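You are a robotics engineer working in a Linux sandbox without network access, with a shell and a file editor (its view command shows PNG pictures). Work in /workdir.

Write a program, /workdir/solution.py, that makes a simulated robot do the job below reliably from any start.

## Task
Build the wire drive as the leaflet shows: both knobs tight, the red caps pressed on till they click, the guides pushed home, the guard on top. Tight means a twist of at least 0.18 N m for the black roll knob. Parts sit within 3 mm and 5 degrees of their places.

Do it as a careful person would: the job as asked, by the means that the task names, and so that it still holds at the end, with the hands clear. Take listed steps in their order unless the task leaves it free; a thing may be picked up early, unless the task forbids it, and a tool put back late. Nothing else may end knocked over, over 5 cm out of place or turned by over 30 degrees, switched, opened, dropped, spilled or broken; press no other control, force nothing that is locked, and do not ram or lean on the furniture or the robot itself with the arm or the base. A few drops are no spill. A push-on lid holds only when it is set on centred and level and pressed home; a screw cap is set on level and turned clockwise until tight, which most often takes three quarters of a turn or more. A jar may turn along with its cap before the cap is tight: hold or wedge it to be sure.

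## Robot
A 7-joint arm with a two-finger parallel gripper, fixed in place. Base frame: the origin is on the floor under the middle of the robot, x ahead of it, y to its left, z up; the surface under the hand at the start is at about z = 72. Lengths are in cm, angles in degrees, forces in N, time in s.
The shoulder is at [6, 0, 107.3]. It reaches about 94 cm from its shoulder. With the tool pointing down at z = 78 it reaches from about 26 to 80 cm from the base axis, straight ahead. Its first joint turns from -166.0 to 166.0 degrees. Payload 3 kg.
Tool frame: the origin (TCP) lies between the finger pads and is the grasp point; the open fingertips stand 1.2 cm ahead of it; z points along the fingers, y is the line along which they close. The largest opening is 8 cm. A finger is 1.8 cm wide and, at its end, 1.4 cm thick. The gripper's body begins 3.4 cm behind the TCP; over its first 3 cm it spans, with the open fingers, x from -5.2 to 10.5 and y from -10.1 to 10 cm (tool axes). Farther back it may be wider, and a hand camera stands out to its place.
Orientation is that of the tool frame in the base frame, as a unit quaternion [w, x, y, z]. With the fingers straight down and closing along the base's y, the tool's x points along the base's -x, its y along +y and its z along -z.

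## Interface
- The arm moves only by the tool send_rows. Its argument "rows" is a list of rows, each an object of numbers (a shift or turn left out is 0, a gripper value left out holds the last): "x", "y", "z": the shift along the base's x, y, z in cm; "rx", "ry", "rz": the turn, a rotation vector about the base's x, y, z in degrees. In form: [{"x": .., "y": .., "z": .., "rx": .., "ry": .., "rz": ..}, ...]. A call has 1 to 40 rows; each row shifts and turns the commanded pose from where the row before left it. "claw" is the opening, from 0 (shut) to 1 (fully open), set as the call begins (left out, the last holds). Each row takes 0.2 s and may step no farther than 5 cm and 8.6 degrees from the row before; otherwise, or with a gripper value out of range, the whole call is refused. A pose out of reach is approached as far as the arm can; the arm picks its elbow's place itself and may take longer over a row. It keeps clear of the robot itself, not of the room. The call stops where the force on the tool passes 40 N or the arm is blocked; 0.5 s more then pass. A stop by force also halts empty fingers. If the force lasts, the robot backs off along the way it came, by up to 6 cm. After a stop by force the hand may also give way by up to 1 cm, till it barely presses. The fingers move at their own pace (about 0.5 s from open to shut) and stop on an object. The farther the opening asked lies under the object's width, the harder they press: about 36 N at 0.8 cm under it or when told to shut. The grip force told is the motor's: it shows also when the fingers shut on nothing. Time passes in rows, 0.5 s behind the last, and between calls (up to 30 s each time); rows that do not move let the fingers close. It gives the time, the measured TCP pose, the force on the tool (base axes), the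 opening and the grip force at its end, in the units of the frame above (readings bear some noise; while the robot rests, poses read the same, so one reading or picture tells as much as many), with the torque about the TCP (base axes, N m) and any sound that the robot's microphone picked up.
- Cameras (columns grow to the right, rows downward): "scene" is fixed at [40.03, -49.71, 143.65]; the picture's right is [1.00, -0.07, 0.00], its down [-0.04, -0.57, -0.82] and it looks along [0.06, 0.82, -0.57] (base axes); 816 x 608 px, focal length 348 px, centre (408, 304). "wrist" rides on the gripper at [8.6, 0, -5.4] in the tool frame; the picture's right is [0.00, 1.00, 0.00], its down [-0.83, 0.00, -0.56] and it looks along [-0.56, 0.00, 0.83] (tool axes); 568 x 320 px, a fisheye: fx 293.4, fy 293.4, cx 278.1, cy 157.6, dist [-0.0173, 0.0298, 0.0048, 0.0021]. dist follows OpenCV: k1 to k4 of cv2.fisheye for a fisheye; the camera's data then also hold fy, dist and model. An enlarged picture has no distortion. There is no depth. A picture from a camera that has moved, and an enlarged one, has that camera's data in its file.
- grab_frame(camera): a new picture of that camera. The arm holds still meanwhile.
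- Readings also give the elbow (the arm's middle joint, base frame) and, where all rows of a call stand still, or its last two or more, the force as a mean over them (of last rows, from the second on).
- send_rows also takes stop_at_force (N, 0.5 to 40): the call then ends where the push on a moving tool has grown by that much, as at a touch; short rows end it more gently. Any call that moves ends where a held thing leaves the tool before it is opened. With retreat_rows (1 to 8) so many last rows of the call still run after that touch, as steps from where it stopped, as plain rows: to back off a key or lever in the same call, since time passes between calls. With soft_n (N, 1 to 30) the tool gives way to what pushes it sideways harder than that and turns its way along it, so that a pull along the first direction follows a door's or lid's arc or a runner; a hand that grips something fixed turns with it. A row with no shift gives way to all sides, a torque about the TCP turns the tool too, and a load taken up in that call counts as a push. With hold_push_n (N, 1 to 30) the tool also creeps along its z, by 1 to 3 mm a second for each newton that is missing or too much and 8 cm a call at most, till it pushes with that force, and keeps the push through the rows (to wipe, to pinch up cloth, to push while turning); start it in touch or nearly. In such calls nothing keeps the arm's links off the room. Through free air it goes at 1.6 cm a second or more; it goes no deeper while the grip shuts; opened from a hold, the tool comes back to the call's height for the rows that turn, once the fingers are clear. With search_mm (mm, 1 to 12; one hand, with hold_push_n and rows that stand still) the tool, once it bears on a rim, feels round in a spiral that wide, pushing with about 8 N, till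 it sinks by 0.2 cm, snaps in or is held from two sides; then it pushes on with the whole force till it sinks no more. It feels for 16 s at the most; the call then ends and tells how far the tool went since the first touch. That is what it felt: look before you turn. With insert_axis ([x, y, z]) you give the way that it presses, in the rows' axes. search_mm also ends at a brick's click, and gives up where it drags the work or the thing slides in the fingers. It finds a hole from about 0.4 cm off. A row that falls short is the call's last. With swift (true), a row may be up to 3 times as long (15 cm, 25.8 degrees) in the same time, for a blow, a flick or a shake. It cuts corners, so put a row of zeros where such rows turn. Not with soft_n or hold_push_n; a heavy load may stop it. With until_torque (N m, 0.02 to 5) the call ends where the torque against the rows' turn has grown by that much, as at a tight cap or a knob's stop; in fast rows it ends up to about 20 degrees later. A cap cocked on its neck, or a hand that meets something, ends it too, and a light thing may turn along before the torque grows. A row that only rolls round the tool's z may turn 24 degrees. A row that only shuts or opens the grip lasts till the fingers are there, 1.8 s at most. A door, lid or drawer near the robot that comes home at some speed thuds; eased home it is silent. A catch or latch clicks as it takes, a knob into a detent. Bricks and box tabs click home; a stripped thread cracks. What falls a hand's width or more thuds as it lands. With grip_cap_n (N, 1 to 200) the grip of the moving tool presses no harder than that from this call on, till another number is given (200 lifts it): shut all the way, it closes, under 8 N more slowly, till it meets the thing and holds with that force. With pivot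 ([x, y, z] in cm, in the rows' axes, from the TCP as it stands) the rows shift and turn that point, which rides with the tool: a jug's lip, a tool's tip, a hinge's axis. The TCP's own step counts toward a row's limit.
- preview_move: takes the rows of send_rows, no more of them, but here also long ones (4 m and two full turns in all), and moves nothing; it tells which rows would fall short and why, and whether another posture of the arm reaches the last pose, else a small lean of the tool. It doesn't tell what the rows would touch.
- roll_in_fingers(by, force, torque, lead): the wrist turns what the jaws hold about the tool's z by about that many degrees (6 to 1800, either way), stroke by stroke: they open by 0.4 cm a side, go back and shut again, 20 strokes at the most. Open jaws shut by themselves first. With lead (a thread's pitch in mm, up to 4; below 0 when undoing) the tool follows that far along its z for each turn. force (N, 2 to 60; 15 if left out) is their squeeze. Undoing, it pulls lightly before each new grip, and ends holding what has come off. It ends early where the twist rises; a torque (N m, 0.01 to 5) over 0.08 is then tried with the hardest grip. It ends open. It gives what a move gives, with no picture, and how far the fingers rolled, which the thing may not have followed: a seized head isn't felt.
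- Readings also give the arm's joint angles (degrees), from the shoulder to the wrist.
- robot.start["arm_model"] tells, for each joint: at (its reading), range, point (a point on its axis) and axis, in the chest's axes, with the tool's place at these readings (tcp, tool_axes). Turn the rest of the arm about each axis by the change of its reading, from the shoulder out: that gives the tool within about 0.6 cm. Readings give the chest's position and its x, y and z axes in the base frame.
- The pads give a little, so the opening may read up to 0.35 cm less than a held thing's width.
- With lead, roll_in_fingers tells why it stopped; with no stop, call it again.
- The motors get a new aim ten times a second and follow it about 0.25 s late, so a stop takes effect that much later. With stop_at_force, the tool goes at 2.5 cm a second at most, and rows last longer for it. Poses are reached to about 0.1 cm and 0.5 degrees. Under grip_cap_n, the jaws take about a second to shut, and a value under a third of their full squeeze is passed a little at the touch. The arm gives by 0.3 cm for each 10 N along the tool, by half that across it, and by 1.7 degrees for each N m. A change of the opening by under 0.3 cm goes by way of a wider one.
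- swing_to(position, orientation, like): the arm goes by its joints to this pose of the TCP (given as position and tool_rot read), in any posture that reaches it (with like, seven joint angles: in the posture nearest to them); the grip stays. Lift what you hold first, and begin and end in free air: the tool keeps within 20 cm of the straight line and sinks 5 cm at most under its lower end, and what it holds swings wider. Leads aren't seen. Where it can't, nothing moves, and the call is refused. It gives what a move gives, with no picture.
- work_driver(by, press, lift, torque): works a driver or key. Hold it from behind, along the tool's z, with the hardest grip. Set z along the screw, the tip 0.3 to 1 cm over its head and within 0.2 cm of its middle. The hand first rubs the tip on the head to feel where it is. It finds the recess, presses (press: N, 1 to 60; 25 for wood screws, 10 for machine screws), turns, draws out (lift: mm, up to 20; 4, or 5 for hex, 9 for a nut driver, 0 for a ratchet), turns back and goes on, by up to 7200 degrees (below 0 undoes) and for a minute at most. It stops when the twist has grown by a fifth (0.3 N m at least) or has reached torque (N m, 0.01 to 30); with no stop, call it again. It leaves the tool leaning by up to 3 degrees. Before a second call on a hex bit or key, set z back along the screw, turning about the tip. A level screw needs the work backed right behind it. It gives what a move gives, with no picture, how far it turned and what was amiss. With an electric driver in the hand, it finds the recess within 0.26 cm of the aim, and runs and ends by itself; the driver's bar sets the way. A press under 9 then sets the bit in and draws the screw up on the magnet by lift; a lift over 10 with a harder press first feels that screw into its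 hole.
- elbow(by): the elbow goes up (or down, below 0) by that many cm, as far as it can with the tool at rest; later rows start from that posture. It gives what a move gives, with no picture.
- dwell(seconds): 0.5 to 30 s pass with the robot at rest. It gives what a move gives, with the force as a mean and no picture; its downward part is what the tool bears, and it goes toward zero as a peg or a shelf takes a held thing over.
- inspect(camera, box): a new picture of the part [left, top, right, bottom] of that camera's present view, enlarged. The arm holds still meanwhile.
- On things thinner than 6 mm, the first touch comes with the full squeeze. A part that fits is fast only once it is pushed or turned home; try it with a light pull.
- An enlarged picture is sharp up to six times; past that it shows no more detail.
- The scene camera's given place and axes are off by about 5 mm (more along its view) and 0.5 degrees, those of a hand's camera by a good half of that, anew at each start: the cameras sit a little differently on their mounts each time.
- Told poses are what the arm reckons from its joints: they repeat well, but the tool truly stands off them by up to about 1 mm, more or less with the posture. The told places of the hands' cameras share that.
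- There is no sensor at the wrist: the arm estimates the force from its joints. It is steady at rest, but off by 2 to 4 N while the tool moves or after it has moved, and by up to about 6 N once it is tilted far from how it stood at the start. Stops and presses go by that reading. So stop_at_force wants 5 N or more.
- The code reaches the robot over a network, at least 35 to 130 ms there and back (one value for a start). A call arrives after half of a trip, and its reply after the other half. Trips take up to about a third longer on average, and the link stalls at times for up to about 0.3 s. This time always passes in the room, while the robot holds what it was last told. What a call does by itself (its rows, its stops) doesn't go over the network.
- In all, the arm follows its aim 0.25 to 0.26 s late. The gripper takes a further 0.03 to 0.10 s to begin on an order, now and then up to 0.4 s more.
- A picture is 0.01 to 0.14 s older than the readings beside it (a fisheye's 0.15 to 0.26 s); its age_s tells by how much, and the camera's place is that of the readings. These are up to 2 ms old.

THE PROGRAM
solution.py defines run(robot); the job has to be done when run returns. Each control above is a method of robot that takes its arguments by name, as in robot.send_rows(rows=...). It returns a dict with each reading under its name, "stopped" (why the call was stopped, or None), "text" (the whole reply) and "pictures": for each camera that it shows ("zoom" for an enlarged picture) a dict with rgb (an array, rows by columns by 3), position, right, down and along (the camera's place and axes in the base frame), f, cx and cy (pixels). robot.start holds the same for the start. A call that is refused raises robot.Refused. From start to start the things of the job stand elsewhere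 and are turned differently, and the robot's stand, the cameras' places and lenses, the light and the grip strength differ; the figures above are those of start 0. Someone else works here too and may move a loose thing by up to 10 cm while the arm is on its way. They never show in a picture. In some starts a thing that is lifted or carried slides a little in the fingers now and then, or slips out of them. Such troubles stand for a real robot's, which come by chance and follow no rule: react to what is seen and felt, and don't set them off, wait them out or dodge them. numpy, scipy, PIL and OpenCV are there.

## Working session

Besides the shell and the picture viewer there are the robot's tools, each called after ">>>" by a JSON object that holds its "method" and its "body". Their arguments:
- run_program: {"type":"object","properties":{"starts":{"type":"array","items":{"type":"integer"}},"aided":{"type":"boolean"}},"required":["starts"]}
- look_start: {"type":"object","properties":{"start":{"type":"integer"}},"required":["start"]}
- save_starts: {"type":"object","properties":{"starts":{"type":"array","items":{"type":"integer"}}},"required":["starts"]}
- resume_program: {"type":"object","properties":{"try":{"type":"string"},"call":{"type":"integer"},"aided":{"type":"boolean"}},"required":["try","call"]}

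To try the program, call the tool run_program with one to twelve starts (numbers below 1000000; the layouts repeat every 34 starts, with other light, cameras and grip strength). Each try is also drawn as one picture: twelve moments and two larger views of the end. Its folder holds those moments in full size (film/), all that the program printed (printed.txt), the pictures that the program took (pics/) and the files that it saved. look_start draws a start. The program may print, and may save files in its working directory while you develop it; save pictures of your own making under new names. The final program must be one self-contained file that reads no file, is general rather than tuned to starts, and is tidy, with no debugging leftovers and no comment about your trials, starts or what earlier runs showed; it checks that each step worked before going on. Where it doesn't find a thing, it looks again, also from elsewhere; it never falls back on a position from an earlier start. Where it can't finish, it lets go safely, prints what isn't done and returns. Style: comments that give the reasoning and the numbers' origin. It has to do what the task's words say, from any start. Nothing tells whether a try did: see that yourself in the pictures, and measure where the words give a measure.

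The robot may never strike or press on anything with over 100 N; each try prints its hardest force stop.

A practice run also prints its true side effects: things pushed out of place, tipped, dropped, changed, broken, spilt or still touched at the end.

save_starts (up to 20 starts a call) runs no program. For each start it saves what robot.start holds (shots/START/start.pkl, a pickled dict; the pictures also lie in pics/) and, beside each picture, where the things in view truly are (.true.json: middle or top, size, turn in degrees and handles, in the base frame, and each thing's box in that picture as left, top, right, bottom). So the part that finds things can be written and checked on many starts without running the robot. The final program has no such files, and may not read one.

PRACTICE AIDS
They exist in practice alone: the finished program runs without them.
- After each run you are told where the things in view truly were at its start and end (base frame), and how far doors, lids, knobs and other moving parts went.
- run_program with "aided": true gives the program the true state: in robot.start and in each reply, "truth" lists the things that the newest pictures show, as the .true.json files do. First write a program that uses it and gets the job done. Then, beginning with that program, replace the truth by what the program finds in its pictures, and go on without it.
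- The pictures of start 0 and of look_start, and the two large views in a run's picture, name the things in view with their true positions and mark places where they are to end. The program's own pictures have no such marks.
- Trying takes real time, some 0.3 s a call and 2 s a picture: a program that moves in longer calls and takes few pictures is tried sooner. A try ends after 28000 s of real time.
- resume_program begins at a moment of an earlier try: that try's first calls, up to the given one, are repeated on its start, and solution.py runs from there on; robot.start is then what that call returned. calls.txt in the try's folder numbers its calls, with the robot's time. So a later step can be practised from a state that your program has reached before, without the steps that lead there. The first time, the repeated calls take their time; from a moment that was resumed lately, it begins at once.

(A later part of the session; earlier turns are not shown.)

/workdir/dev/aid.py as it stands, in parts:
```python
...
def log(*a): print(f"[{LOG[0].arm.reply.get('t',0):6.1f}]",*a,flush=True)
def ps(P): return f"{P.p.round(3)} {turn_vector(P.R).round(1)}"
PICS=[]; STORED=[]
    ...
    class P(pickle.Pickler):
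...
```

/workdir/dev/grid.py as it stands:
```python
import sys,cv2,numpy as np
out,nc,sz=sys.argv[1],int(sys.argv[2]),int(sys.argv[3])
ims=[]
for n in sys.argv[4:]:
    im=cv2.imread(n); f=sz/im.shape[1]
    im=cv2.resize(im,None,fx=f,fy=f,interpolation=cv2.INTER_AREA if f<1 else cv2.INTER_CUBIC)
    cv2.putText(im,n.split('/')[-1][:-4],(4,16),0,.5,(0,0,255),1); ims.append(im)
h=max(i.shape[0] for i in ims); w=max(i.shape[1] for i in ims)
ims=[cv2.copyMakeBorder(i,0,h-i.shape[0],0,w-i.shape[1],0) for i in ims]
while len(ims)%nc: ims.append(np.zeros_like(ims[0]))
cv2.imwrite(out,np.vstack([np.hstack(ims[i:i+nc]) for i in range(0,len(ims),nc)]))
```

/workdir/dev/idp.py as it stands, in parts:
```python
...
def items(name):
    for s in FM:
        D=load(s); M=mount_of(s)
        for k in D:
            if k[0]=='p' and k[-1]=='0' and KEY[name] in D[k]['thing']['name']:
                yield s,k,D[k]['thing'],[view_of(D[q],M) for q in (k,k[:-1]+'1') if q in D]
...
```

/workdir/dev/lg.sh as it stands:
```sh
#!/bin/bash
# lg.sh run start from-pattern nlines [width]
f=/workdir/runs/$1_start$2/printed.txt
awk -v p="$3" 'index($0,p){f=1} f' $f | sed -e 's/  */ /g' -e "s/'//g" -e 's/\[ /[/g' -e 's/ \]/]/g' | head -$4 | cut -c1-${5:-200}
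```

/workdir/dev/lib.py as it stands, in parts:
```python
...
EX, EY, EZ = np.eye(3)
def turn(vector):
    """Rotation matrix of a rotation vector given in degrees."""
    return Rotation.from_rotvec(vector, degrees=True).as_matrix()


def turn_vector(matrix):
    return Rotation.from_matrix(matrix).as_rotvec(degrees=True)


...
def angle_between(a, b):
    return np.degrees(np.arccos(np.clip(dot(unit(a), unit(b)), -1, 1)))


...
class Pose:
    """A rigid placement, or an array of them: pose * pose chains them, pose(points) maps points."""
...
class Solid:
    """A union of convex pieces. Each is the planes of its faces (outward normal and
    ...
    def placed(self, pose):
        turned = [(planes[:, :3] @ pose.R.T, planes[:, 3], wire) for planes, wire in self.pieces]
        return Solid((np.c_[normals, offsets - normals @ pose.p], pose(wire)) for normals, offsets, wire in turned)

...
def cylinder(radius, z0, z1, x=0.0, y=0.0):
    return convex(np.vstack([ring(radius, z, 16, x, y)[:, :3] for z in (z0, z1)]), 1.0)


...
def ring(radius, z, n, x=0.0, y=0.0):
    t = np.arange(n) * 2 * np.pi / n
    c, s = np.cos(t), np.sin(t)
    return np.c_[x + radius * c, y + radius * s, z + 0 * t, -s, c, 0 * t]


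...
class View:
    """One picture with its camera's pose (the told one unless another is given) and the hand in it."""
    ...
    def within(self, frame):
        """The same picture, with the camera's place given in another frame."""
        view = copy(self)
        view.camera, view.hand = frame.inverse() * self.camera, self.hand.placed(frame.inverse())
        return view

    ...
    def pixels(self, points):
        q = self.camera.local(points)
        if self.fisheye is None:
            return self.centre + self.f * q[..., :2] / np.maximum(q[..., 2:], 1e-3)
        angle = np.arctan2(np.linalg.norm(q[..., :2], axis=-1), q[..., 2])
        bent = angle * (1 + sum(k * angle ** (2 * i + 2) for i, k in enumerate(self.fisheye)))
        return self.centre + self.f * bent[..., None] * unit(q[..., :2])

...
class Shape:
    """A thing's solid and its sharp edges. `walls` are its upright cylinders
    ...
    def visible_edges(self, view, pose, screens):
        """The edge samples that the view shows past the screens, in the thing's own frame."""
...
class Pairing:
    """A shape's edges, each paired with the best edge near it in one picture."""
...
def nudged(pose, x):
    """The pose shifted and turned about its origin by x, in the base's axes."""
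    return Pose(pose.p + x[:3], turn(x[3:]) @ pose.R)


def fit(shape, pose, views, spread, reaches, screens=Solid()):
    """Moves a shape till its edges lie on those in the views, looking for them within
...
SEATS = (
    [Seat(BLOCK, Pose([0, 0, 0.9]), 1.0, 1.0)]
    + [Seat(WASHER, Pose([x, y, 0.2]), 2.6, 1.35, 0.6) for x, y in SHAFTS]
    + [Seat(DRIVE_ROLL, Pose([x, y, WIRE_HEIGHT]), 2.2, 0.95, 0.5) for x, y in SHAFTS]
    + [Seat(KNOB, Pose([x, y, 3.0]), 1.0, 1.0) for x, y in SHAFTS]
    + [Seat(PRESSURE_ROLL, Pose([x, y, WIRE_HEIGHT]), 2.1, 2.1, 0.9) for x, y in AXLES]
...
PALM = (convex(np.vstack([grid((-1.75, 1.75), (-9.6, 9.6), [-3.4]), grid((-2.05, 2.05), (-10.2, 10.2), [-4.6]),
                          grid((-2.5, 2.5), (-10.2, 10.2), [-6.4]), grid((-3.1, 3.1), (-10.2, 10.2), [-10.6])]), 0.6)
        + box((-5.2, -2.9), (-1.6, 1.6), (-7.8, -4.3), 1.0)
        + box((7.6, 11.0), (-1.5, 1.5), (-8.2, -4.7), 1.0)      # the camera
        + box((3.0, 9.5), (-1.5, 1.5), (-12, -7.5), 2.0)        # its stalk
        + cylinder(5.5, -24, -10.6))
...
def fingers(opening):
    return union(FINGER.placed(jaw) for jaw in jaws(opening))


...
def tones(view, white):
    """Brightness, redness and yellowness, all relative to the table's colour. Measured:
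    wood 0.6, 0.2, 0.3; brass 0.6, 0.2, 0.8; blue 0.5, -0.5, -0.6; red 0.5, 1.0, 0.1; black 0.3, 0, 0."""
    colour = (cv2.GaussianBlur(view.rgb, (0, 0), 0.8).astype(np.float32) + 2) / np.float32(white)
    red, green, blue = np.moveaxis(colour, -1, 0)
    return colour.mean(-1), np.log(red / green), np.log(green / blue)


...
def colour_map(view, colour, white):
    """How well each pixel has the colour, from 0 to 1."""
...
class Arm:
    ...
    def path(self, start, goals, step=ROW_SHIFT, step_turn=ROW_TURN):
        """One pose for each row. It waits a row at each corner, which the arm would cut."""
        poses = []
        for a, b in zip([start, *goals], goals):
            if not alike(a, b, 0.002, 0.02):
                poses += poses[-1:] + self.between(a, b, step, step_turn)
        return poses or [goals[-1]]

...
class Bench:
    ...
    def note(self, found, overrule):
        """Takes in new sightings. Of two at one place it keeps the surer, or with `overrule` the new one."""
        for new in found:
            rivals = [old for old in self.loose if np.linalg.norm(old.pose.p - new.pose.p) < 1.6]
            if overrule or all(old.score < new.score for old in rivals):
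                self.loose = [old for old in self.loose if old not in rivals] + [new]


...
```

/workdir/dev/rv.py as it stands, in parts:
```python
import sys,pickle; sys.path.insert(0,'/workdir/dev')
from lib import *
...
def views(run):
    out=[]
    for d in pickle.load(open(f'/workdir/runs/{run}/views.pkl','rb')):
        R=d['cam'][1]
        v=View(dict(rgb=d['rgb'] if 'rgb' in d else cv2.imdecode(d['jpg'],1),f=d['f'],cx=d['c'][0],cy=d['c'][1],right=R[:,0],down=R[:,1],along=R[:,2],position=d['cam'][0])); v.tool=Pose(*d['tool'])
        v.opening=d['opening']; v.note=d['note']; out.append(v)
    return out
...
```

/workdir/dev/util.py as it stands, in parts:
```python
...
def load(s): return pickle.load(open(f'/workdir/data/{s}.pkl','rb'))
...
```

View /workdir/v/g.jpg

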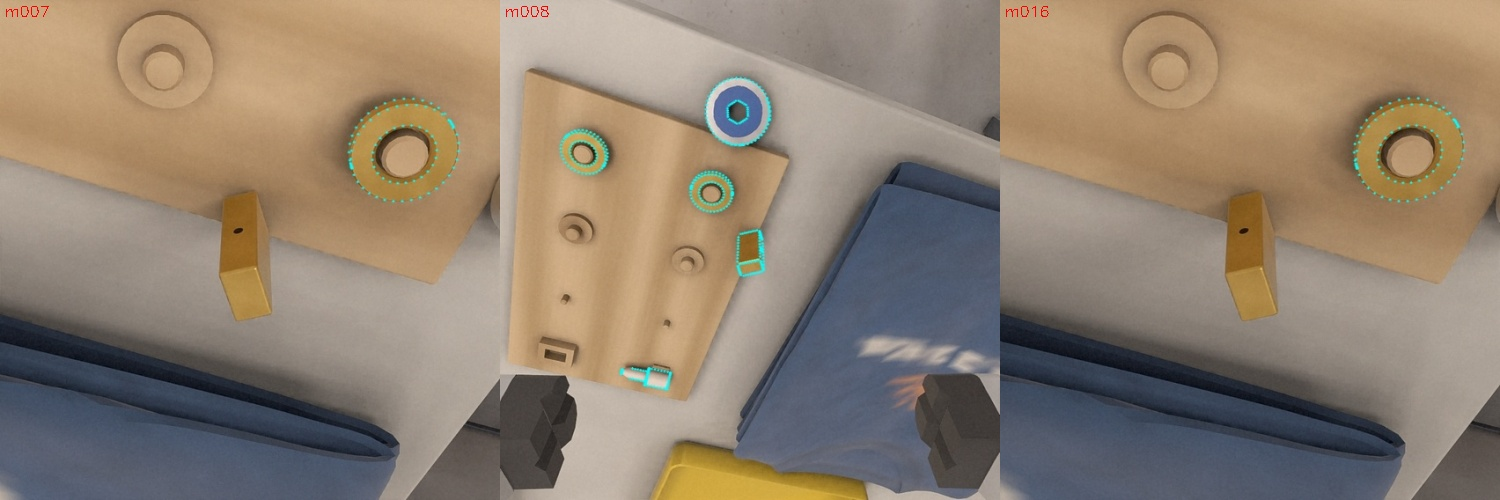

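```bash
cd /workdir; cat > dev/off.py <<'E'
import sys,pickle,time,glob,re; sys.path.insert(0,'/workdir/dev')
import lib
from lib import *
np.set_printoptions(suppress=True,precision=3,linewidth=170)
class FakeRobot:
    class Refused(Exception): pass
def ck(run,name):
    f=f'/workdir/runs/{run}/ck_{name}.pkl'
    if '*' in f: f=sorted(glob.glob(f),key=lambda s:int(re.findall(r'_(\d+)h?\.pkl',s)[0]))[0]
    class U(pickle.Unpickler):
        def persistent_load(s,i): return SEATS[i[1]] if i[0]=='s' else FakeRobot if i[0]=='r' else getattr(lib,i[1])
    return U(open(f,'rb')).load()
_V={}
def view(run,n):
    if run not in _V: _V.clear(); _V[run]=pickle.load(open(f'/workdir/runs/{run}/views.pkl','rb'))
    d=_V[run][n]; R=d['cam'][1]
    v=View(dict(rgb=cv2.imdecode(d['jpg'],1),f=d['f'],cx=d['c'][0],cy=d['c'][1],right=R[:,0],down=R[:,1],along=R[:,2],position=d['cam'][0])); v.tool=Pose(*d['tool'])
    v.opening=d['opening']; v.note=d['note']; v.t=d['t']; v.hand=(fingers(v.opening)+Solid(PALM.pieces[:1])).placed(v.tool); return v
def pp(parts): return [(p.kind.name.split()[0][:3]+p.kind.name.split()[-1],round(float(p.score),2),p.pose.p.round(2).tolist(),round(angle_between(p.pose.axis,EZ))) for p in parts]
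def ps(P): return f"{P.p.round(3)} {turn_vector(P.R).round(1)}"
def draw(v,items=(),scale=1,gamma=.75):
    im=(255*(v.rgb/255.)**gamma).astype(np.uint8).copy()
    if scale!=1: im=cv2.resize(im,None,fx=scale,fy=scale,interpolation=cv2.INTER_CUBIC)
    for shape,pose in items:
        for u in v.pixels(pose(shape.visible_edges(v,pose,Solid())[:,:3])): cv2.circle(im,tuple((((u+.5)*scale-.5)*16).astype(int).tolist()),12,(0,255,255),-1,cv2.LINE_AA,4)
    return im
def show(ims,cols=3,size=500,name='g'):
    ims=[cv2.resize(i if i.ndim==3 else np.repeat(np.uint8(255*np.clip(i,0,1))[...,None],3,2),(size,size),interpolation=cv2.INTER_AREA) for i in ims]
    ims+=[0*ims[0]]*(-len(ims)%cols)
    cv2.imwrite(f'/workdir/v/{name}.jpg',np.vstack([np.hstack(ims[i:i+cols]) for i in range(0,len(ims),cols)])[...,::-1])
E
cat > dev/o1.py <<'E'
from off import *
R='020_start0'; b=ck(R,'survey1'); ims=[]
for n,c in ((7,'brass'),(112,'black')):
    v=view(R,n); m=colour_map(v,c,b.white); ims+=[draw(v),m]
    br,re_,ye=tones(v,b.white)
    for px in ([(275,350),(270,280),(297,280),(480,200),(300,100)] if n==7 else [(284,284),(260,260),(300,320)]): print(n,px,round(br[px[1],px[0]],2),round(re_[px[1],px[0]],2),round(ye[px[1],px[0]],2))
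show(ims,4,380)
E
python3 dev/o1.py
```

```text
7 (275, 350) 0.63 0.24 0.77
7 (270, 280) 0.43 0.41 1.27
7 (297, 280) 0.58 0.23 0.41
7 (480, 200) 0.59 0.27 0.77
7 (300, 100) 0.89 0.15 0.27
112 (284, 284) 0.06 0.32 0.27
112 (260, 260) 0.54 0.03 -0.0
112 (300, 320) 0.48 0.03 -0.02
```

View /workdir/v/g.jpg

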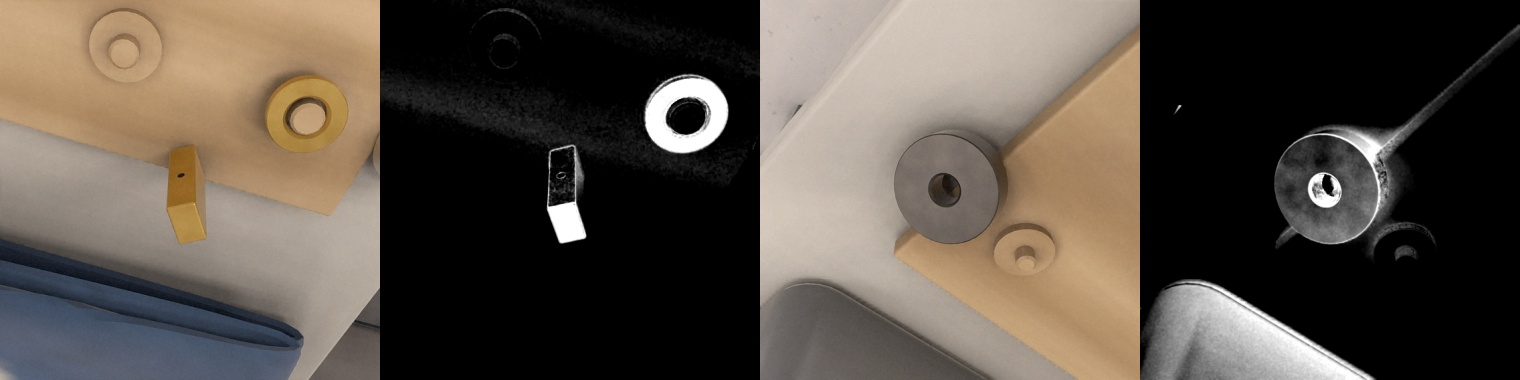

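```bash
cd /workdir; dev/lg.sh 020 2 "=== 5" 14 170; echo ...; dev/lg.sh 020 2 "=== 9" 110 150 | grep -v "housing #" | cut -c1-170
```

```text
[225.3] === 5 black roll knob 
[229.3] found #37 0.3s [(blaknob, 0.73, [31.91, 21.4, 73.25], 90)]
[229.3] plan 60.68 [32.36 20.865 73.626] yaw -230 lean 1 [-0.7 0. 0.38] askew 90 0.6s
[233.2] found #38 0.7s [(blaknob, 0.62, [31.82, 21.46, 73.17], 90)]
[239.7] hold #39 a=0.67 open 2.44 [-0.682 0.001 0.281] axis [1. -0.01 -0.012] spin -5.7
[239.7] grip 37.2
[247.2] put down [35.272 42.213 74.417]
[247.2] === 5 black roll knob 
[249.3] found #40 0.4s [(blaknob, 0.67, [35.35, 42.23, 74.4], 90), (whiguide, 0.65, [36.54, 47.56, 73.94], 90)]
[249.3] plan 36.49 [35.649 41.359 75.214] yaw -253 lean 36 [-0.289 -0.061 1.188] askew 55 0.8s
[252.3] found #41 0.8s []
[252.3] SETBACK it is no longer there
black roll knob: it is no longer there; trying again
[256.9] === 5 black roll knob 
...
[621.8] === 9 red axle cap 
[624.6] found #71 2.3s [(redcap, 0.68, [58.09, -11.53, 72.68], 0)]
[624.6] plan 2.19 [57.991 -11.534 73.549] yaw 0 lean 15 [0.129 -0. 0.863] askew 15 2.7s
[628.5] found #72 0.2s [(redcap, 0.66, [58.07, -11.62, 72.66], 0)]
[634.6] hold #73 a=0.68 open 1.68 [-0.224 -0.007 1.13] axis [-0.268 0.001 -0.963] spin 179.9
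[634.6] grip 37.3
[634.6] seating 0.86 yaw 75 drop 0.0
[637.7] hold #74 a=0.75 open 1.68 [-0.327 -0.012 1.213] axis [-0.269 -0. -0.963] spin 179.9
[640.0] hold #75 a=0.54 open 1.68 [-0.311 -0.005 1.187] axis [-0.261 -0.002 -0.965] spin 179.9
[643.9] proud 1.09 F [-0.6 1.8 -0.4]
[645.2] send_rows n=5 {stop_at_force: 8} -> [50.01 23.54 82.27] err [0.039 -0.062 0.574] F [-1.6 -0.1 1.4] M [0.0, 0.02, 0.2] op 1.68 | [stopped in ro
[645.2] proud 0.68 F [-1.6 -0.1 1.4]
[649.7] proud 1.05 F [-0.4 0.5 0.3]
[651.3] send_rows n=5 {stop_at_force: 8} -> [50.06 23.55 82.31] err [0.042 -0.029 0.61] F [-1.4 -0.7 1.3] M [0.16, 0.01, 0.18] op 1.68 | [stopped in r
[651.3] proud 0.71 F [-1.4 -0.7 1.3]
[655.8] proud 1.06 F [-0.3 -0.2 -0.5]
[657.4] send_rows n=5 {stop_at_force: 8} -> [49.94 23.71 82.28] err [-0.025 0.04 0.574] F [0. 0.7 -0.7] M [0.1, 0.02, 0.03] op 1.68 | [stopped in row 
[657.4] proud 0.69 F [0. 0.7 -0.7]
[658.9] proud 1.04 F [-1.4 -0.2 -0.9]
[660.3] send_rows n=5 {stop_at_force: 8} -> [49.98 23.69 82.28] err [-0.02 0.015 0.542] F [-1.6 -0.5 1.1] M [0.11, -0.13, 0.1] op 1.68 | [stopped in r
[660.3] proud 0.69 F [-1.6 -0.5 1.1]
[662.5] proud 1.08 F [0.4 1.3 0.1]
[664.1] send_rows n=5 {stop_at_force: 8} -> [49.94 23.67 82.27] err [0.035 0.039 0.568] F [-0.5 1.3 -1.1] M [-0.09, -0.02, 0.04] op 1.68 | [stopped in
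[664.1] proud 0.68 F [-0.5 1.3 -1.1]
[668.5] proud 1.04 F [-0.4 0.7 -0.3]
[670.0] send_rows n=5 {stop_at_force: 8} -> [50.01 23.54 82.27] err [-0.035 -0.009 0.562] F [-0.8 -0.3 0.4] M [0.25, -0.04, 0.07] op 1.68 | [stopped i
[670.0] proud 0.68 F [-0.8 -0.3 0.4]
[674.6] proud 1.09 F [-0.5 -0.3 -0.7]
[676.1] send_rows n=5 {stop_at_force: 8} -> [49.87 23.75 82.28] err [-0.034 0.01 0.589] F [-0.6 -0.4 0.1] M [0.12, 0.09, 0.13] op 1.68 | [stopped in r
[676.1] proud 0.69 F [-0.6 -0.4 0.1]
[680.5] proud 1.03 F [-1.3 -0.1 -0.1]
[681.9] send_rows n=5 {stop_at_force: 8} -> [50.03 23.8 82.28] err [-0.002 0.045 0.564] F [-0.1 0.5 0.1] M [-0.13, 0.1, 0.14] op 1.68 | [stopped in ro
[681.9] proud 0.69 F [-0.1 0.5 0.1]
[686.5] proud 1.06 F [0.1 -0.4 -0.6]
[688.0] send_rows n=5 {stop_at_force: 8} -> [49.89 23.49 82.31] err [0.005 -0.043 0.596] F [-1.5 0.1 1.3] M [0.05, 0.14, 0.0] op 1.68 | [stopped in ro
[688.0] proud 0.72 F [-1.5 0.1 1.3]
[688.7] SETBACK it does not go in
red axle cap: it does not go in; trying again
[692.5] === 9 red axle cap (held)
[692.5] seating 0.82 yaw 75 drop 0.0
[693.6] hold #76 a=0.77 open 1.68 [-0.348 -0.012 1.223] axis [-0.265 -0.002 -0.964] spin 179.9
[695.8] hold #77 a=0.55 open 1.68 [-0.321 -0.006 1.196] axis [-0.26 -0.002 -0.966] spin 179.9
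[699.7] proud 1.09 F [-1. 0.1 -0.4]
[701.1] send_rows n=5 {stop_at_force: 8} -> [49.97 23.56 82.27] err [0.005 -0.033 0.577] F [-0.3 1.3 1.8] M [-0.06, 0.13, 0.16] op 1.68 | [stopped in 
[701.1] proud 0.68 F [-0.3 1.3 1.8]
[705.7] proud 1.14 F [-0.1 0.3 -1.]
[707.1] send_rows n=6 {stop_at_force: 8} -> [50.01 23.64 82.27] err [-0.022 0.054 0.603] F [-0.1 -0.7 0.8] M [0.04, 0.18, 0.2] op 1.68 | [stopped in r
[707.1] proud 0.68 F [-0.1 -0.7 0.8]
[711.6] proud 1.09 F [0.1 0.8 -0.9]
[713.1] send_rows n=5 {stop_at_force: 8} -> [49.89 23.67 82.28] err [-0.015 0.016 0.592] F [-1.5 0.9 1.4] M [-0.01, 0.06, 0.1] op 1.68 | [stopped in r
[713.1] proud 0.69 F [-1.5 0.9 1.4]
[717.6] proud 1.03 F [0.4 0.2 0.1]
[719.1] send_rows n=5 {stop_at_force: 8} -> [49.98 23.58 82.27] err [0.002 -0.04 0.558] F [0.1 0.5 -0.7] M [-0.04, -0.06, 0.0] op 1.68 | [stopped in r
[719.1] proud 0.68 F [0.1 0.5 -0.7]
[723.6] proud 1.06 F [0.3 -0.6 -1.1]
[725.2] send_rows n=5 {stop_at_force: 8} -> [49.92 23.55 82.28] err [0.001 0.009 0.578] F [-0.1 -0.9 1.3] M [0.24, 0.07, 0.13] op 1.68 | [stopped in r
[725.2] proud 0.69 F [-0.1 -0.9 1.3]
[726.7] proud 1.01 F [-0.7 -0.5 -1.]
[728.3] send_rows n=5 {stop_at_force: 8} -> [50.02 23.49 82.29] err [0. -0.035 0.525] F [-0.2 -0.7 0.] M [0.2, 0.04, 0.02] op 1.68 | [stopped in row 5
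[728.3] proud 0.7 F [-0.2 -0.7 0.]
[732.8] proud 1.09 F [0.4 0.3 -0.2]
[734.1] send_rows n=5 {stop_at_force: 8} -> [49.91 23.78 82.28] err [0.055 0.032 0.583] F [-2.4 -0.6 1.8] M [0.11, 0.02, -0.02] op 1.68 | [stopped in 
[734.1] proud 0.69 F [-2.4 -0.6 1.8]
[738.6] proud 1.06 F [-1.4 0.8 -0.8]
[740.1] send_rows n=5 {stop_at_force: 8} -> [50.12 23.7 82.27] err [0.011 -0.027 0.561] F [-0.7 -0.1 -0.1] M [0.05, -0.12, 0.04] op 1.68 | [stopped in
[740.1] proud 0.68 F [-0.7 -0.1 -0.1]
[744.6] proud 1.11 F [-1. -0.5 -0.2]
[746.2] send_rows n=6 {stop_at_force: 8} -> [49.8 23.52 82.27] err [-0.028 0.028 0.591] F [0.6 -0.9 0.5] M [0.32, 0.12, 0.13] op 1.68 | [stopped in ro
[746.2] proud 0.68 F [0.6 -0.9 0.5]
[746.9] SETBACK it does not go in
red axle cap: it does not go in; trying again
[750.7] === 9 red axle cap (held)
[756.7] send_rows n=10 {stop_at_force: 6} -> [54.42 35.88 73.82] err [0.056 0.031 0.42] F [-0.5 -0.3 1.5] M [-0.02, 0.01, 0.09] op 1.68 | [stopped in 
[761.2] found #78 0.2s [(redcap, 0.69, [54.32, 35.56, 72.68], 0)]
[761.2] plan 0.78 [54.323 35.556 73.41] yaw -250 lean 0 [-0. -0. 0.73] askew 0 0.6s
[764.3] found #79 0.2s [(redcap, 0.66, [54.41, 35.47, 72.65], 0)]
[770.3] hold #80 a=0.68 open 1.71 [-0.413 -0.004 0.928] axis [-0.01 0.001 -1.] spin -69.9
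[770.3] grip 37.2
[770.3] seating 0.43 yaw 70 drop 0.0
[773.7] hold #81 a=0.75 open 1.71 [-0.485 -0.007 0.989] axis [0.043 0.009 -0.999] spin -69.9
[776.0] hold #82 a=0.60 open 1.71 [-0.459 -0.004 0.965] axis [0.047 0.002 -0.999] spin -69.9
[779.9] proud 1.09 F [-0.1 0.1 0.5]
[781.6] send_rows n=5 {stop_at_force: 8} -> [50.17 23.85 82.09] err [-0.015 0.006 0.492] F [-1.8 -1.1 0.7] M [0.11, -0.14, 0.07] op 1.71 | [stopped in
[781.6] proud 0.61 F [-1.8 -1.1 0.7]
[784.4] seated #83 a=0.12 [-0.001 0.001 0.208] [-0.6 0. 0.]
[794.0] pressed False 
[794.0] seated #84 a=0.14 [-0.005 -0.004 0.079] [0.5 -0.4 -0.]
[794.0] SETBACK it is not home
red axle cap: it is not home; trying again
[795.4] === 9 red axle cap 
[798.0] found #85 2.0s []
[802.5] found #86 5.6s [(redcap, 0.73, [48.51, 7.65, 72.7], 180), (redcap, 0.53, [48.27, 24.16, 79.09], 80), (blaroll, 0.4, [54.15, 18.79, 79.88], 22)
[810.1] found #87 0.7s [(redcap, 0.67, [48.62, 7.59, 72.61], 179)]
[810.1] plan 67.57 [48.519 7.317 73.65] yaw -110 lean 50 [-0.615 0.007 0.892] askew 130 8.9s
[816.6] found #88 0.1s [(redcap, 0.88, [48.61, 7.57, 72.67], 180)]
[822.6] hold #89 a=0.86 open 1.71 [-0.808 -0.001 0.823] axis [-0.789 -0.006 0.614] spin -102.2
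[822.6] grip 37.3
[839.2] put down [51.182 39.031 73.068]
[839.2] === 9 red axle cap 
[844.1] found #90 0.2s [(redcap, 0.45, [51.66, 39.17, 72.89], 90)]
[844.1] plan 62.41 [51.794 39.177 73.601] yaw 1 lean 20 [-0.12 -0. 0.709] askew 110 0.5s
[846.5] found #91 0.3s [(redcap, 0.44, [51.71, 39.13, 72.77], 85)]
```

```bash
cd /workdir; R=runs/020_start2; python3 dev/grid.py v/g.jpg 4 380 $R/m0{41,72,73,75,79,80,88,90}.jpg
```

```text
(no output)
```

View /workdir/v/g.jpg

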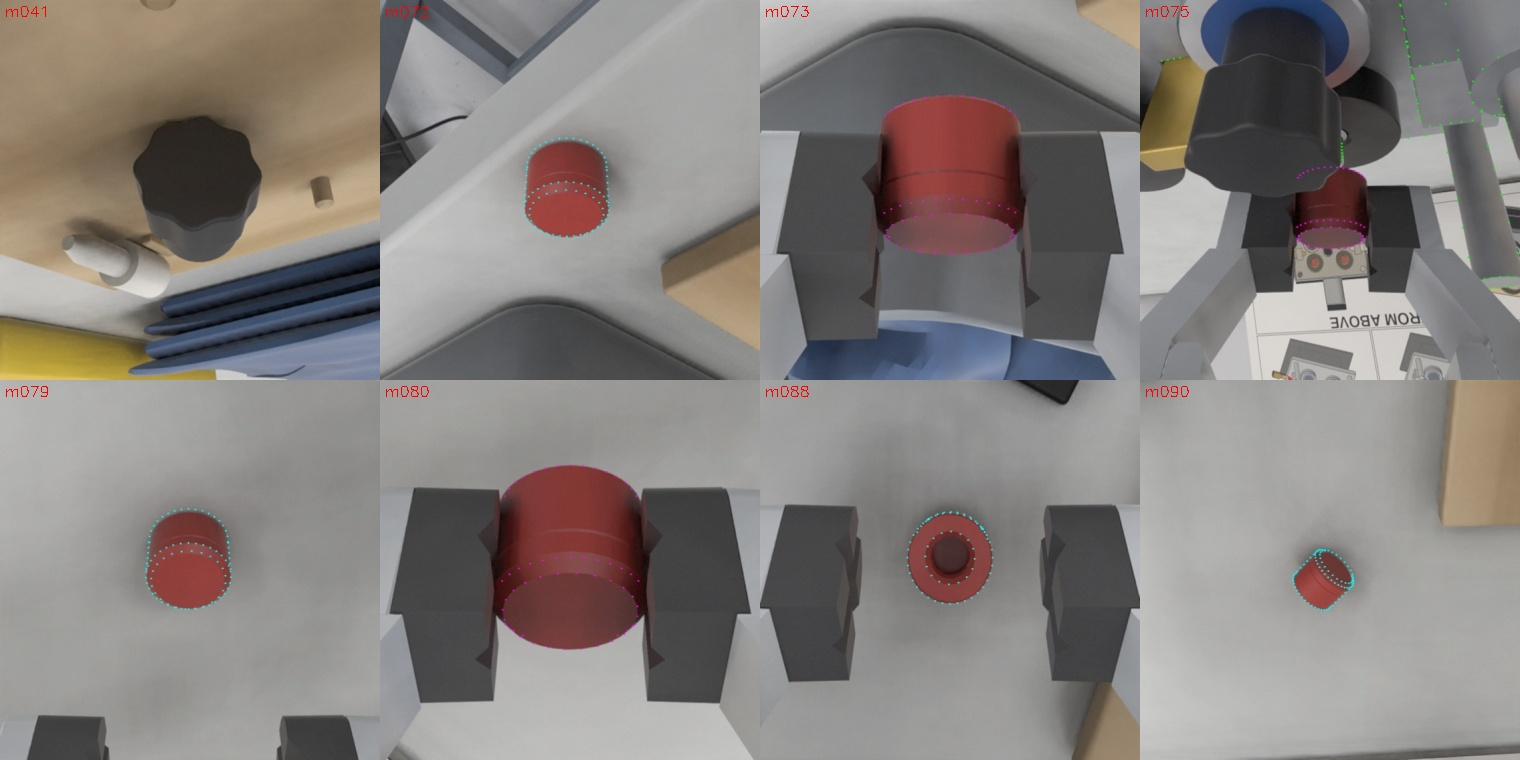

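```bash
cd /workdir; grep -h -A12 "red axle cap" runs/017_start30/printed.txt | grep -E "hold #|plan|proud" | sed 's/  */ /g' | cut -c1-130 | head -12; echo; dev/lg.sh 020 3 "=== 9" 48 150 | grep -v "housing #" | cut -c1-150
cat > dev/o1.py <<'E'
from off import *
ims=[]
for R,n,box_ in (('020_start2',80,(130,90,440,420)),('020_start2',79,(190,170,380,360)),('020_start2',89,(130,90,440,420))):
    v=view(R,n); im=draw(v,gamma=.6)[box_[1]:box_[3],box_[0]:box_[2]]; ims.append(cv2.resize(im,(500,500),interpolation=cv2.INTER_CUBIC))
show(ims,3,500)
E
python3 dev/o1.py
```

```text
[ 480.2] plan 1.24 [69.726 44.679 73.403] yaw -200 [ 0.001 -0.001 0.88 ] askew 0
[ 491.3] hold #61 a=0.66 open 1.73 [-0.363 0.002 1.006] axis [-0.009 0.001 -1. ] spin -20.0
[ 495.9] hold #62 a=0.77 open 1.73 [-0.469 -0. 1.096] axis [ 0.054 0.005 -0.999] spin -20.1
[ 498.3] hold #63 a=0.59 open 1.73 [-0.475 -0.003 1.088] axis [ 0.05 -0.004 -0.999] spin -20.1
[ 502.6] proud 1.0 F [-0.2 -0.1 0.1]
[ 526.0] plan 0.96 [60.143 25.566 74.598] yaw 80 [-0. -0. 0.73] askew 0
[ 535.2] hold #68 a=0.55 open 1.73 [-0.365 0.007 0.951] axis [ 0.054 -0.002 -0.999] spin -99.9
[ 538.5] hold #69 a=0.74 open 1.73 [-0.385 0.003 0.974] axis [ 0.05 0.003 -0.999] spin -99.9
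[ 540.9] hold #70 a=0.65 open 1.73 [-0.38 0.002 0.972] axis [ 0.049 -0.004 -0.999] spin -99.9
[ 545.0] proud 1.03 F [1. 3.7 0.9]

[646.9] === 9 red axle cap 
[649.0] found #73 0.4s [(redcap, 0.65, [19.54, 41.11, 72.68], 0)]
[649.0] plan 1.02 [19.555 41.083 73.411] yaw -250 lean 5 [0.03 -0. 0.729] askew 5 0.7s
[651.5] found #74 0.2s [(redcap, 0.68, [19.56, 41.13, 72.65], 0)]
[657.9] hold #75 a=0.67 open 1.7 [-0.338 -0.001 0.882] axis [-0.086 -0.004 -0.996] spin 109.9
[657.9] grip 43.7
[657.9] seating 0.61 yaw -140 drop 0.0
[661.6] hold #76 a=0.75 open 1.7 [-0.38 -0.008 0.922] axis [-0.09 -0.002 -0.996] spin 109.9
[664.0] hold #77 a=0.72 open 1.7 [-0.338 -0.008 0.893] axis [-0.092 -0. -0.996] spin 109.9
[667.5] proud 1.13 F [0.4 0. 0.1]
[669.3] send_rows n=6 {stop_at_force: 8} -> [16.43 57.64 81.99] err [0.063 -0.008 0.601] F [-0.8 -1.4 2.2] M [0.12, -0.06, 0.03] op 1.7 | [stopped in 
[669.3] proud 0.68 F [-0.8 -1.4 2.2]
[674.2] proud 1.05 F [1. -0.9 -0.3]
[675.9] send_rows n=5 {stop_at_force: 8} -> [16.41 57.66 81.98] err [-0.014 0.039 0.555] F [1. -0.8 1.5] M [0.09, 0.09, 0.12] op 1.7 | [stopped in row
[675.9] proud 0.67 F [1. -0.8 1.5]
[680.8] proud 1.07 F [-0.5 -0.6 -0.3]
[682.5] send_rows n=5 {stop_at_force: 8} -> [16.36 57.73 81.98] err [0.042 0.036 0.561] F [0.9 -0.5 1.] M [0.08, 0.09, 0.08] op 1.7 | [stopped in row 
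[682.5] proud 0.67 F [0.9 -0.5 1.]
[684.2] proud 1.06 F [0.6 0.3 -1.7]
[685.9] send_rows n=5 {stop_at_force: 8} -> [16.42 57.74 81.97] err [0.014 0.014 0.53] F [0.5 0. 1.8] M [-0.02, 0.06, 0.1] op 1.7 | [stopped in row 5:
[685.9] proud 0.66 F [0.5 0. 1.8]
[690.8] proud 1.12 F [0.4 0. -1.2]
[692.6] send_rows n=6 {stop_at_force: 8} -> [16.4 57.66 81.98] err [0.038 -0.005 0.578] F [0. 0.3 0.3] M [0.0, -0.01, 0.02] op 1.7 | [stopped in row 6
[692.6] proud 0.67 F [0. 0.3 0.3]
[695.9] proud 1.07 F [1.2 -1.2 -0.2]
[697.6] send_rows n=5 {stop_at_force: 8} -> [16.49 57.6 81.98] err [-0.007 -0.015 0.553] F [0.3 -0.5 1.3] M [0.04, 0.12, 0.07] op 1.7 | [stopped in ro
[697.6] proud 0.67 F [0.3 -0.5 1.3]
[700.1] proud 1.08 F [0.9 0.3 0.4]
[702.0] send_rows n=5 {stop_at_force: 8} -> [16.1 57.63 81.68] err [-0.162 -0.073 0.255] F [-1.6 -3. -0.7] M [0.18, 0.11, -0.02] op 1.7 | [stopped in 
[702.0] proud 0.37 F [-1.6 -3. -0.7]
[705.0] seated #78 a=0.59 [0.022 -0.012 0.116] [0. 0.8 -0.]
[712.7] send_rows n=13 {stop_at_force: 13} -> [15.96 57.65 82.39] err [0.052 0.045 0.871] F [-0.6 -0.3 0.6] M [0.03, -0.2, -0.14] op 0.0 | [heard: sna
[714.7] pressed True snap
[714.7] seated #79 a=0.66 [0.036 -0.004 0.022] [-0.5 0.6 0.]
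[714.7] === 10 red axle cap 
[719.5] found #80 0.9s [(redcap, 0.63, [42.04, 37.75, 73.68], 1), (brablock, 0.4, [41.67, 47.02, 73.69], 90)]
[719.5] plan 1.28 [42.034 37.751 74.559] yaw 50 lean 1 [0.005 -0.001 0.88] askew 0 1.2s
[721.9] found #81 0.2s [(redcap, 0.57, [42.0, 37.67, 73.75], 0)]
[728.4] hold #82 a=0.70 open 1.68 [-0.254 -0.004 0.987] axis [-0.008 -0.001 -1.] spin -129.9
[728.4] grip 44.0
[728.4] seating 0.54 yaw 45 drop 0.0
[731.0] hold #83 a=0.74 open 1.68 [-0.279 -0.015 1.009] axis [-0.008 0.003 -1.] spin -129.9
[733.4] hold #84 a=0.65 open 1.68 [-0.321 -0.008 1.035] axis [0.054 -0.006 -0.999] spin -129.9
```

View /workdir/v/g.jpg

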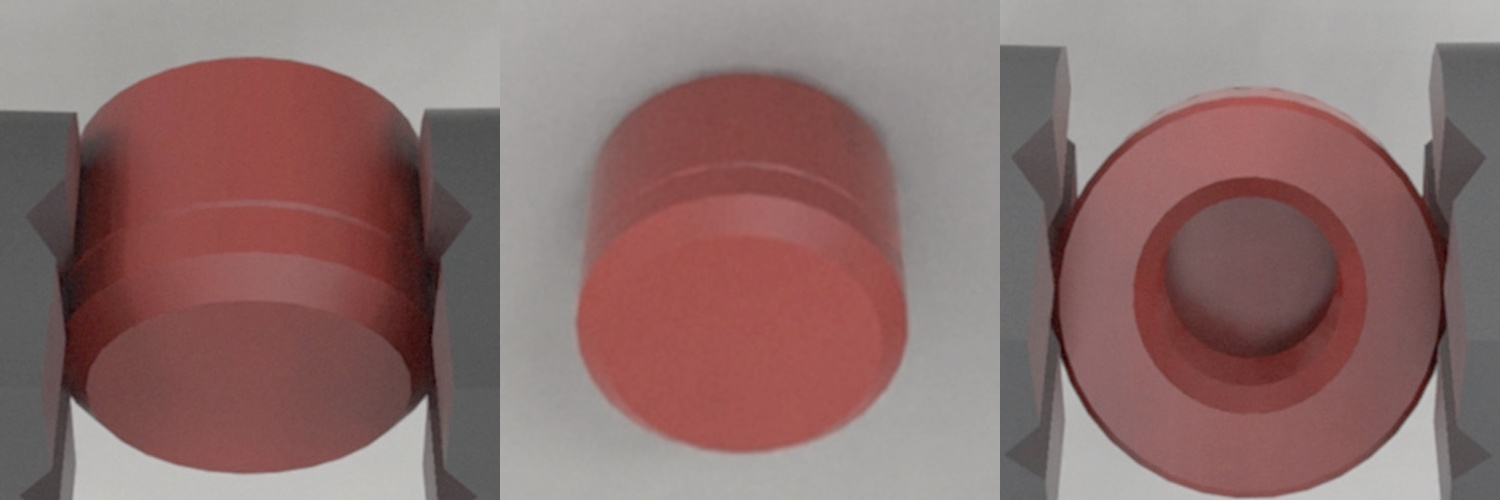

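```bash
cd /workdir; cat > dev/holds.py <<'E'
import re,glob,sys,numpy as np,collections
np.set_printoptions(suppress=True,precision=2,linewidth=170)
D=collections.defaultdict(list)
for f in sorted(sum([glob.glob(f'/workdir/runs/{r}_*/printed.txt') for r in sys.argv[1:]],[])):
    kind=None; plan=None
    for l in open(f):
        if '===' in l: kind=' '.join(l.split('===')[1].split()[1:4]).replace(' (held)',''); plan=None
        elif ' plan ' in l: plan=np.array(re.findall(r'\[([^\]]*)\] askew',l)[0].split(),float); ask=int(l.split('askew')[1].split()[0])
        elif ' hold #' in l and plan is not None:
            p=np.array(re.findall(r'open \S+ \[([^\]]*)\]',l)[0].split(),float); a=float(l.split('a=')[1].split()[0])
            D[kind].append(np.r_[p-plan,a,ask,float(l.split('open')[1].split()[0])]); plan=None
for k,v in D.items():
    v=np.array(v); print(f'{k:22s}',len(v),'mean',v.mean(0)[:4],'sd',v.std(0)[:4],'open',v[:,5].min(),v[:,5].max())
E
python3 dev/holds.py 020; cat dev/idp.py | head -45
```

```text
brass guide block      6 mean [-0.28  0.    0.1   0.83] sd [0.32 0.01 0.04 0.08] open 0.93 1.57
brass thrust washer    10 mean [-0.06 -0.    0.01  0.85] sd [0.04 0.01 0.04 0.04] open 2.62 2.68
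blue drive roll        11 mean [ 0.04 -0.02 -0.03  0.76] sd [0.04 0.04 0.06 0.06] open 3.89 3.93
black roll knob        11 mean [-0.01  0.   -0.07  0.74] sd [0.05 0.01 0.09 0.07] open 2.42 2.47
black pressure roll    5 mean [ 0.03 -0.   -0.01  0.87] sd [0.05 0.   0.06 0.04] open 3.84 3.91
red axle cap           9 mean [-0.32 -0.    0.06  0.67] sd [0.08 0.   0.16 0.08] open 1.68 1.71
from util import *
from scipy.optimize import minimize
def lobes(r0,amp,z,n=48):
    t=np.arange(n)*2*np.pi/n; r=r0+amp*np.cos(8*t); dr=-8*amp*np.sin(8*t)
    c,s=np.cos(t),np.sin(t)
    return np.c_[r*c,r*s,z+0*t,unit(np.c_[dr*c-r*s,dr*s+r*c,0*t])]
def mk(name,p):
    g=type('o',(),p)
    if name=='washer': return Shape([],[ring(g.r,z,36) for z in(-g.h,g.h)]+[ring(g.c,z,24) for z in(-g.h,g.h)],[(g.r,-g.h,g.h)])
    if name=='blue': return Shape([],[e for z in(-g.h,g.h) for e in (ring(g.r,z,48),hexagon(g.af,z*.6/g.h,5))],[(g.r,-g.h,g.h)])
    if name=='black': return Shape([],[e for z in(-g.h,g.h) for e in (ring(g.r,z,48),ring(g.c,z,20))],[(g.r,-g.h,g.h)])
    if name=='knob': return Shape([cylinder(g.r0,g.z0,g.h)],[ring(g.r,-g.h,36),ring(g.c,-g.h,12),lobes(g.r0,g.amp,g.z0),lobes(g.r0,g.amp,g.h)],[(g.r,-g.h,g.z0)])
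    if name=='cap': return Shape([],[ring(g.r,-g.h,36),ring(g.r1,g.h1,36),ring(g.c,-g.h,16)],[(g.r,-g.h,g.h1)])
    if name=='block':
        t=np.arange(8)*np.pi/4
        return Shape([box((-g.a,g.a),(-g.b,g.b),(-g.h,g.h))],[rectangle((-g.a,g.a),(-g.b,g.b),z,6) for z in(-g.h,g.h)]+[line([x,y,-g.h],[x,y,g.h],12) for x in(-g.a,g.a) for y in(-g.b,g.b)]+[np.c_[x+0*t,g.c*np.cos(t),g.zc+g.c*np.sin(t),0*t,-np.sin(t),np.cos(t)] for x in(-g.a,g.a)])
    if name=='guide': return Shape([],[ring(g.r,g.h,28),ring(g.r,g.z0,28),ring(g.rt,-g.h,12)],[(g.r,g.z0,g.h),(g.rs,g.zs,g.z0)])
PAR=dict(washer=dict(r=1.4,h=.2,c=.85),blue=dict(r=2.,h=.6,af=1.25),black=dict(r=2.,h=.6,c=.6),knob=dict(r0=1.24,amp=.06,z0=0.,h=1.4,r=1.,c=.5),cap=dict(r=.9,h=.7,r1=.87,h1=.7,c=.5),block=dict(a=.8,b=.5,h=1.9,c=.1,zc=0.),guide=dict(r=.75,h=2.15,z0=.15,rt=.2,rs=.42,zs=-1.5))
KEY={'washer':'washer','blue':'blue drive','black':'pressure','knob':'knob','cap':'cap','block':'block','guide':'let guide'}
def items(name):
    for s in FM:
        D=load(s); M=mount_of(s)
        for k in D:
            if k[0]=='p' and k[-1]=='0' and KEY[name] in D[k]['thing']['name']:
                yield s,k,D[k]['thing'],[view_of(D[q],M) for q in (k,k[:-1]+'1') if q in D]
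if __name__=='__main__':
  out={}; ims=[]
  for name in PAR:
    sh=mk(name,PAR[name]); res=[]
    for s,k,t,V in items(name):
        best=None
        for az in ([0] if t['tilt'] in (0,180) else range(0,360,30)):
          for sp in {'blue':[0,15,30,45],'knob':[0,15,30],'block':[0,90] if t['tilt'] else range(0,180,20)}.get(name,[0]):
            P=Pose(t['centre'],turn(EZ*az)@turn(EY*t['tilt'])@turn(EZ*sp))
            tl=0 if t['tilt'] in(0,180) else 20
            P,a=fit(sh,P,V,[.3,.3,.3 if tl else .03,tl,tl,20],[.3,.2,.15,.1,.06,.04])
            if best is None or a>best[1]: best=P,a
        res.append((s,k,*best)); 
        print(name,s,k,t['tilt'],round(best[1],2),best[0].p-t['centre'],round(angle_between(best[0].axis,EZ)),'yaw',t['yaw'],round(best[0].yaw))
        if len(res) in(1,4,5): ims.append(overlay(V[0],[(sh,best[0])],1)[84:484,84:484])
    out[name]=res
  pickle.dump(out,open('data/parts.pk','wb')); tile(ims,6,'v/a.png',280)
```

```bash
cd /workdir; grep -h -B1 -A3 -E "plan.*" runs/020_start{0,2,3,9,18}/printed.txt | grep -E "plan|hold #" | grep -B1 -E "open (0.9|1.5|1.0)" | sed 's/  */ /g' | cut -c1-140
cat > dev/o2.py <<'E'
from off import *
from scipy.optimize import least_squares
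def mk(r,rt,zc,zg,rb,rc): return Shape([ring(rb,-0.7,36),ring(rc,-0.7,16),ring(r,zc,36),ring(r,zg,24),ring(rt,0.7,24)],[(r,-0.67,zc)],[cylinder(rt,zc,0.7)])
items=[]
for R,n,P in (('020_start2',72,Pose([58.07,-11.62,72.7])),('020_start2',79,Pose([54.41,35.47,72.7])),('020_start2',88,Pose([48.61,7.57,72.7],turn(EX*180))),('020_start3',74,Pose([19.56,41.13,72.7])),('020_start3',81,Pose([42,37.67,73.9]))):
    items.append((view(R,n),P,[.3,.3,.01,.1,.1,0]))
for R,n,p in (('020_start2',80,[0,0,.73]),('020_start2',73,[.129,0,.863]),('020_start2',89,[-.615,0,.892]),('020_start3',75,[.03,0,.729]),('020_start3',82,[0,0,.88])):
    v=view(R,n); items.append((v.within(v.tool),Pose(p,v.note['hold'][2]),[.2,.05,.2,3,5,0]))
x=np.array([.9,.75,.55,.28,.88,.53])
for it in range(3):
    S=mk(*x); fits=[fit(S,P,[v],sp,[.15,.1,.06,.04,.03]) for v,P,sp in items]
    print(x,[ (np.round(f[0].p-P.p,2).tolist(),round(f[1],2)) for f,(v,P,sp) in zip(fits,items)])
    prs=[Pairing(v,S,f[0],.035,Solid()) for f,(v,P,sp) in zip(fits,items)]
    def pts(q,y):
        r=np.hypot(q[:,0],q[:,1]); z=q[:,2]; r2=r.copy(); z2=z.copy()
        for (ra,za),(rb,zb) in zip(((x[4],-.7),(x[5],-.7),(x[0],x[2]),(x[0],x[3]),(x[1],.7)),((y[4],-.7),(y[5],-.7),(y[0],y[2]),(y[0],y[3]),(y[1],.7))):
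            m=(abs(r-ra)<1e-3)&(abs(z-za)<1e-3); r2[m]=rb; z2[m]=zb
        return np.c_[q[:,:2]*(r2/r)[:,None],z2]
    def res(u):
        y=u[:6]; out=[[(y[0]-.9)*3000]]
        for i,(pr,f,(v,P,sp)) in enumerate(zip(prs,fits,items)):
            d=u[6+6*i:12+6*i]; Q=nudged(f[0],d)
            out.append(((v.pixels(Q(pts(pr.points,y)))-pr.found)*pr.normal).sum(1)*pr.weight)
            out.append((Q.p-P.p)/np.minimum(sp[:3],[.3,.3,.3] if i<5 else [.03,.03,.03])); out.append(d[3:]/np.maximum(sp[3:],1e-2))
        return np.concatenate(out)
    x=least_squares(res,np.r_[x,np.zeros(6*len(items))],loss='soft_l1').x[:6]
print(x)
show([draw(v,[(S,f[0])])[120:450,120:450] for f,(v,P,sp) in zip(fits,items)],5,300)
E
python3 dev/o2.py
```

```text
[ 373.5] plan 3.08 [26.091 42.383 76.483] yaw -10 lean 16 [-0.353 -0.001 1.683] askew 15 10.5s
[ 383.2] hold #61 a=0.84 open 0.94 [-0.323 -0.024 1.771] axis [ 0.282 0.012 -0.959] spin -0.1
--
[ 46.2] plan 0.19 [42.782 56.641 75.272] yaw -211 lean 0 [0. 0. 1.38] askew 0 1.6s
[ 57.6] hold #9 a=0.84 open 1.57 [-0.239 0.016 1.43 ] axis [-0.024 -0.004 -1. ] spin -90.0
--
[ 46.6] plan 0.24 [15.511 38.155 75.257] yaw 70 lean 0 [0. 0. 1.38] askew 0 0.7s
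[ 55.0] hold #9 a=0.79 open 0.94 [-0.117 0.016 1.486] axis [-0.012 -0.017 -1. ] spin 178.9
--
[ 46.4] plan 35.64 [49.266 54.317 76.101] yaw -88 lean 45 [-0.707 0. 1.087] askew 45 0.9s
[ 58.7] hold #9 a=1.00 open 0.96 [-1.674 -0. 1.272] axis [ 0.802 0.001 -0.597] spin -0.1
--
[ 84.4] plan 0.26 [46.398 43.188 76.471] yaw 44 lean 0 [-0. -0. 1.38] askew 0 0.9s
[ 93.0] hold #14 a=0.81 open 0.95 [-0.189 -0.002 1.492] axis [-0.016 0.011 -1. ] spin 179.2
--
[ 47.7] plan 3.79 [45.064 60.073 75.753] yaw -230 lean 10 [0.261 0. 1.857] askew 10 2.0s
[ 58.7] hold #9 a=0.73 open 0.93 [0.064 0.005 1.922] axis [-0.175 -0.002 -0.985] spin -179.1
[0.9  0.75 0.55 0.28 0.88 0.53] [([-0.0, -0.0, -0.0], 0.63), ([-0.0, 0.0, -0.0], 0.6), ([-0.0, -0.0, -0.0], 0.75), ([0.01, -0.01, -0.0], 0.61), ([-0.04, -0.08, -0.0], 0.56), ([-0.06, -0.0, -0.02], 0.63), ([-0.06, -0.01, 0.08], 0.56), ([-0.06, 0.0, -0.17], 0.71), ([-0.05, 0.0, -0.03], 0.65), ([-0.03, -0.01, -0.03], 0.64)]
[0.9   0.75  0.546 0.283 0.877 0.52 ] [([0.0, 0.0, -0.0], 0.65), ([-0.01, 0.01, -0.0], 0.62), ([-0.0, -0.01, 0.0], 0.73), ([0.01, -0.0, -0.0], 0.63), ([-0.04, -0.07, -0.0], 0.58), ([-0.08, -0.0, -0.01], 0.65), ([-0.08, -0.01, 0.09], 0.61), ([-0.03, 0.0, -0.19], 0.76), ([-0.08, 0.0, -0.02], 0.67), ([-0.01, -0.0, -0.05], 0.65)]
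[0.9   0.751 0.545 0.287 0.875 0.52 ] [([0.01, 0.0, -0.0], 0.67), ([-0.01, 0.01, -0.0], 0.64), ([-0.0, -0.01, 0.0], 0.71), ([0.01, 0.0, -0.0], 0.64), ([-0.04, -0.07, -0.0], 0.59), ([-0.09, -0.0, -0.0], 0.65), ([-0.08, -0.01, 0.09], 0.63), ([-0.01, 0.0, -0.2], 0.75), ([-0.07, 0.0, -0.02], 0.7), ([0.01, -0.0, -0.06], 0.66)]
[0.9   0.751 0.545 0.289 0.874 0.519]
```

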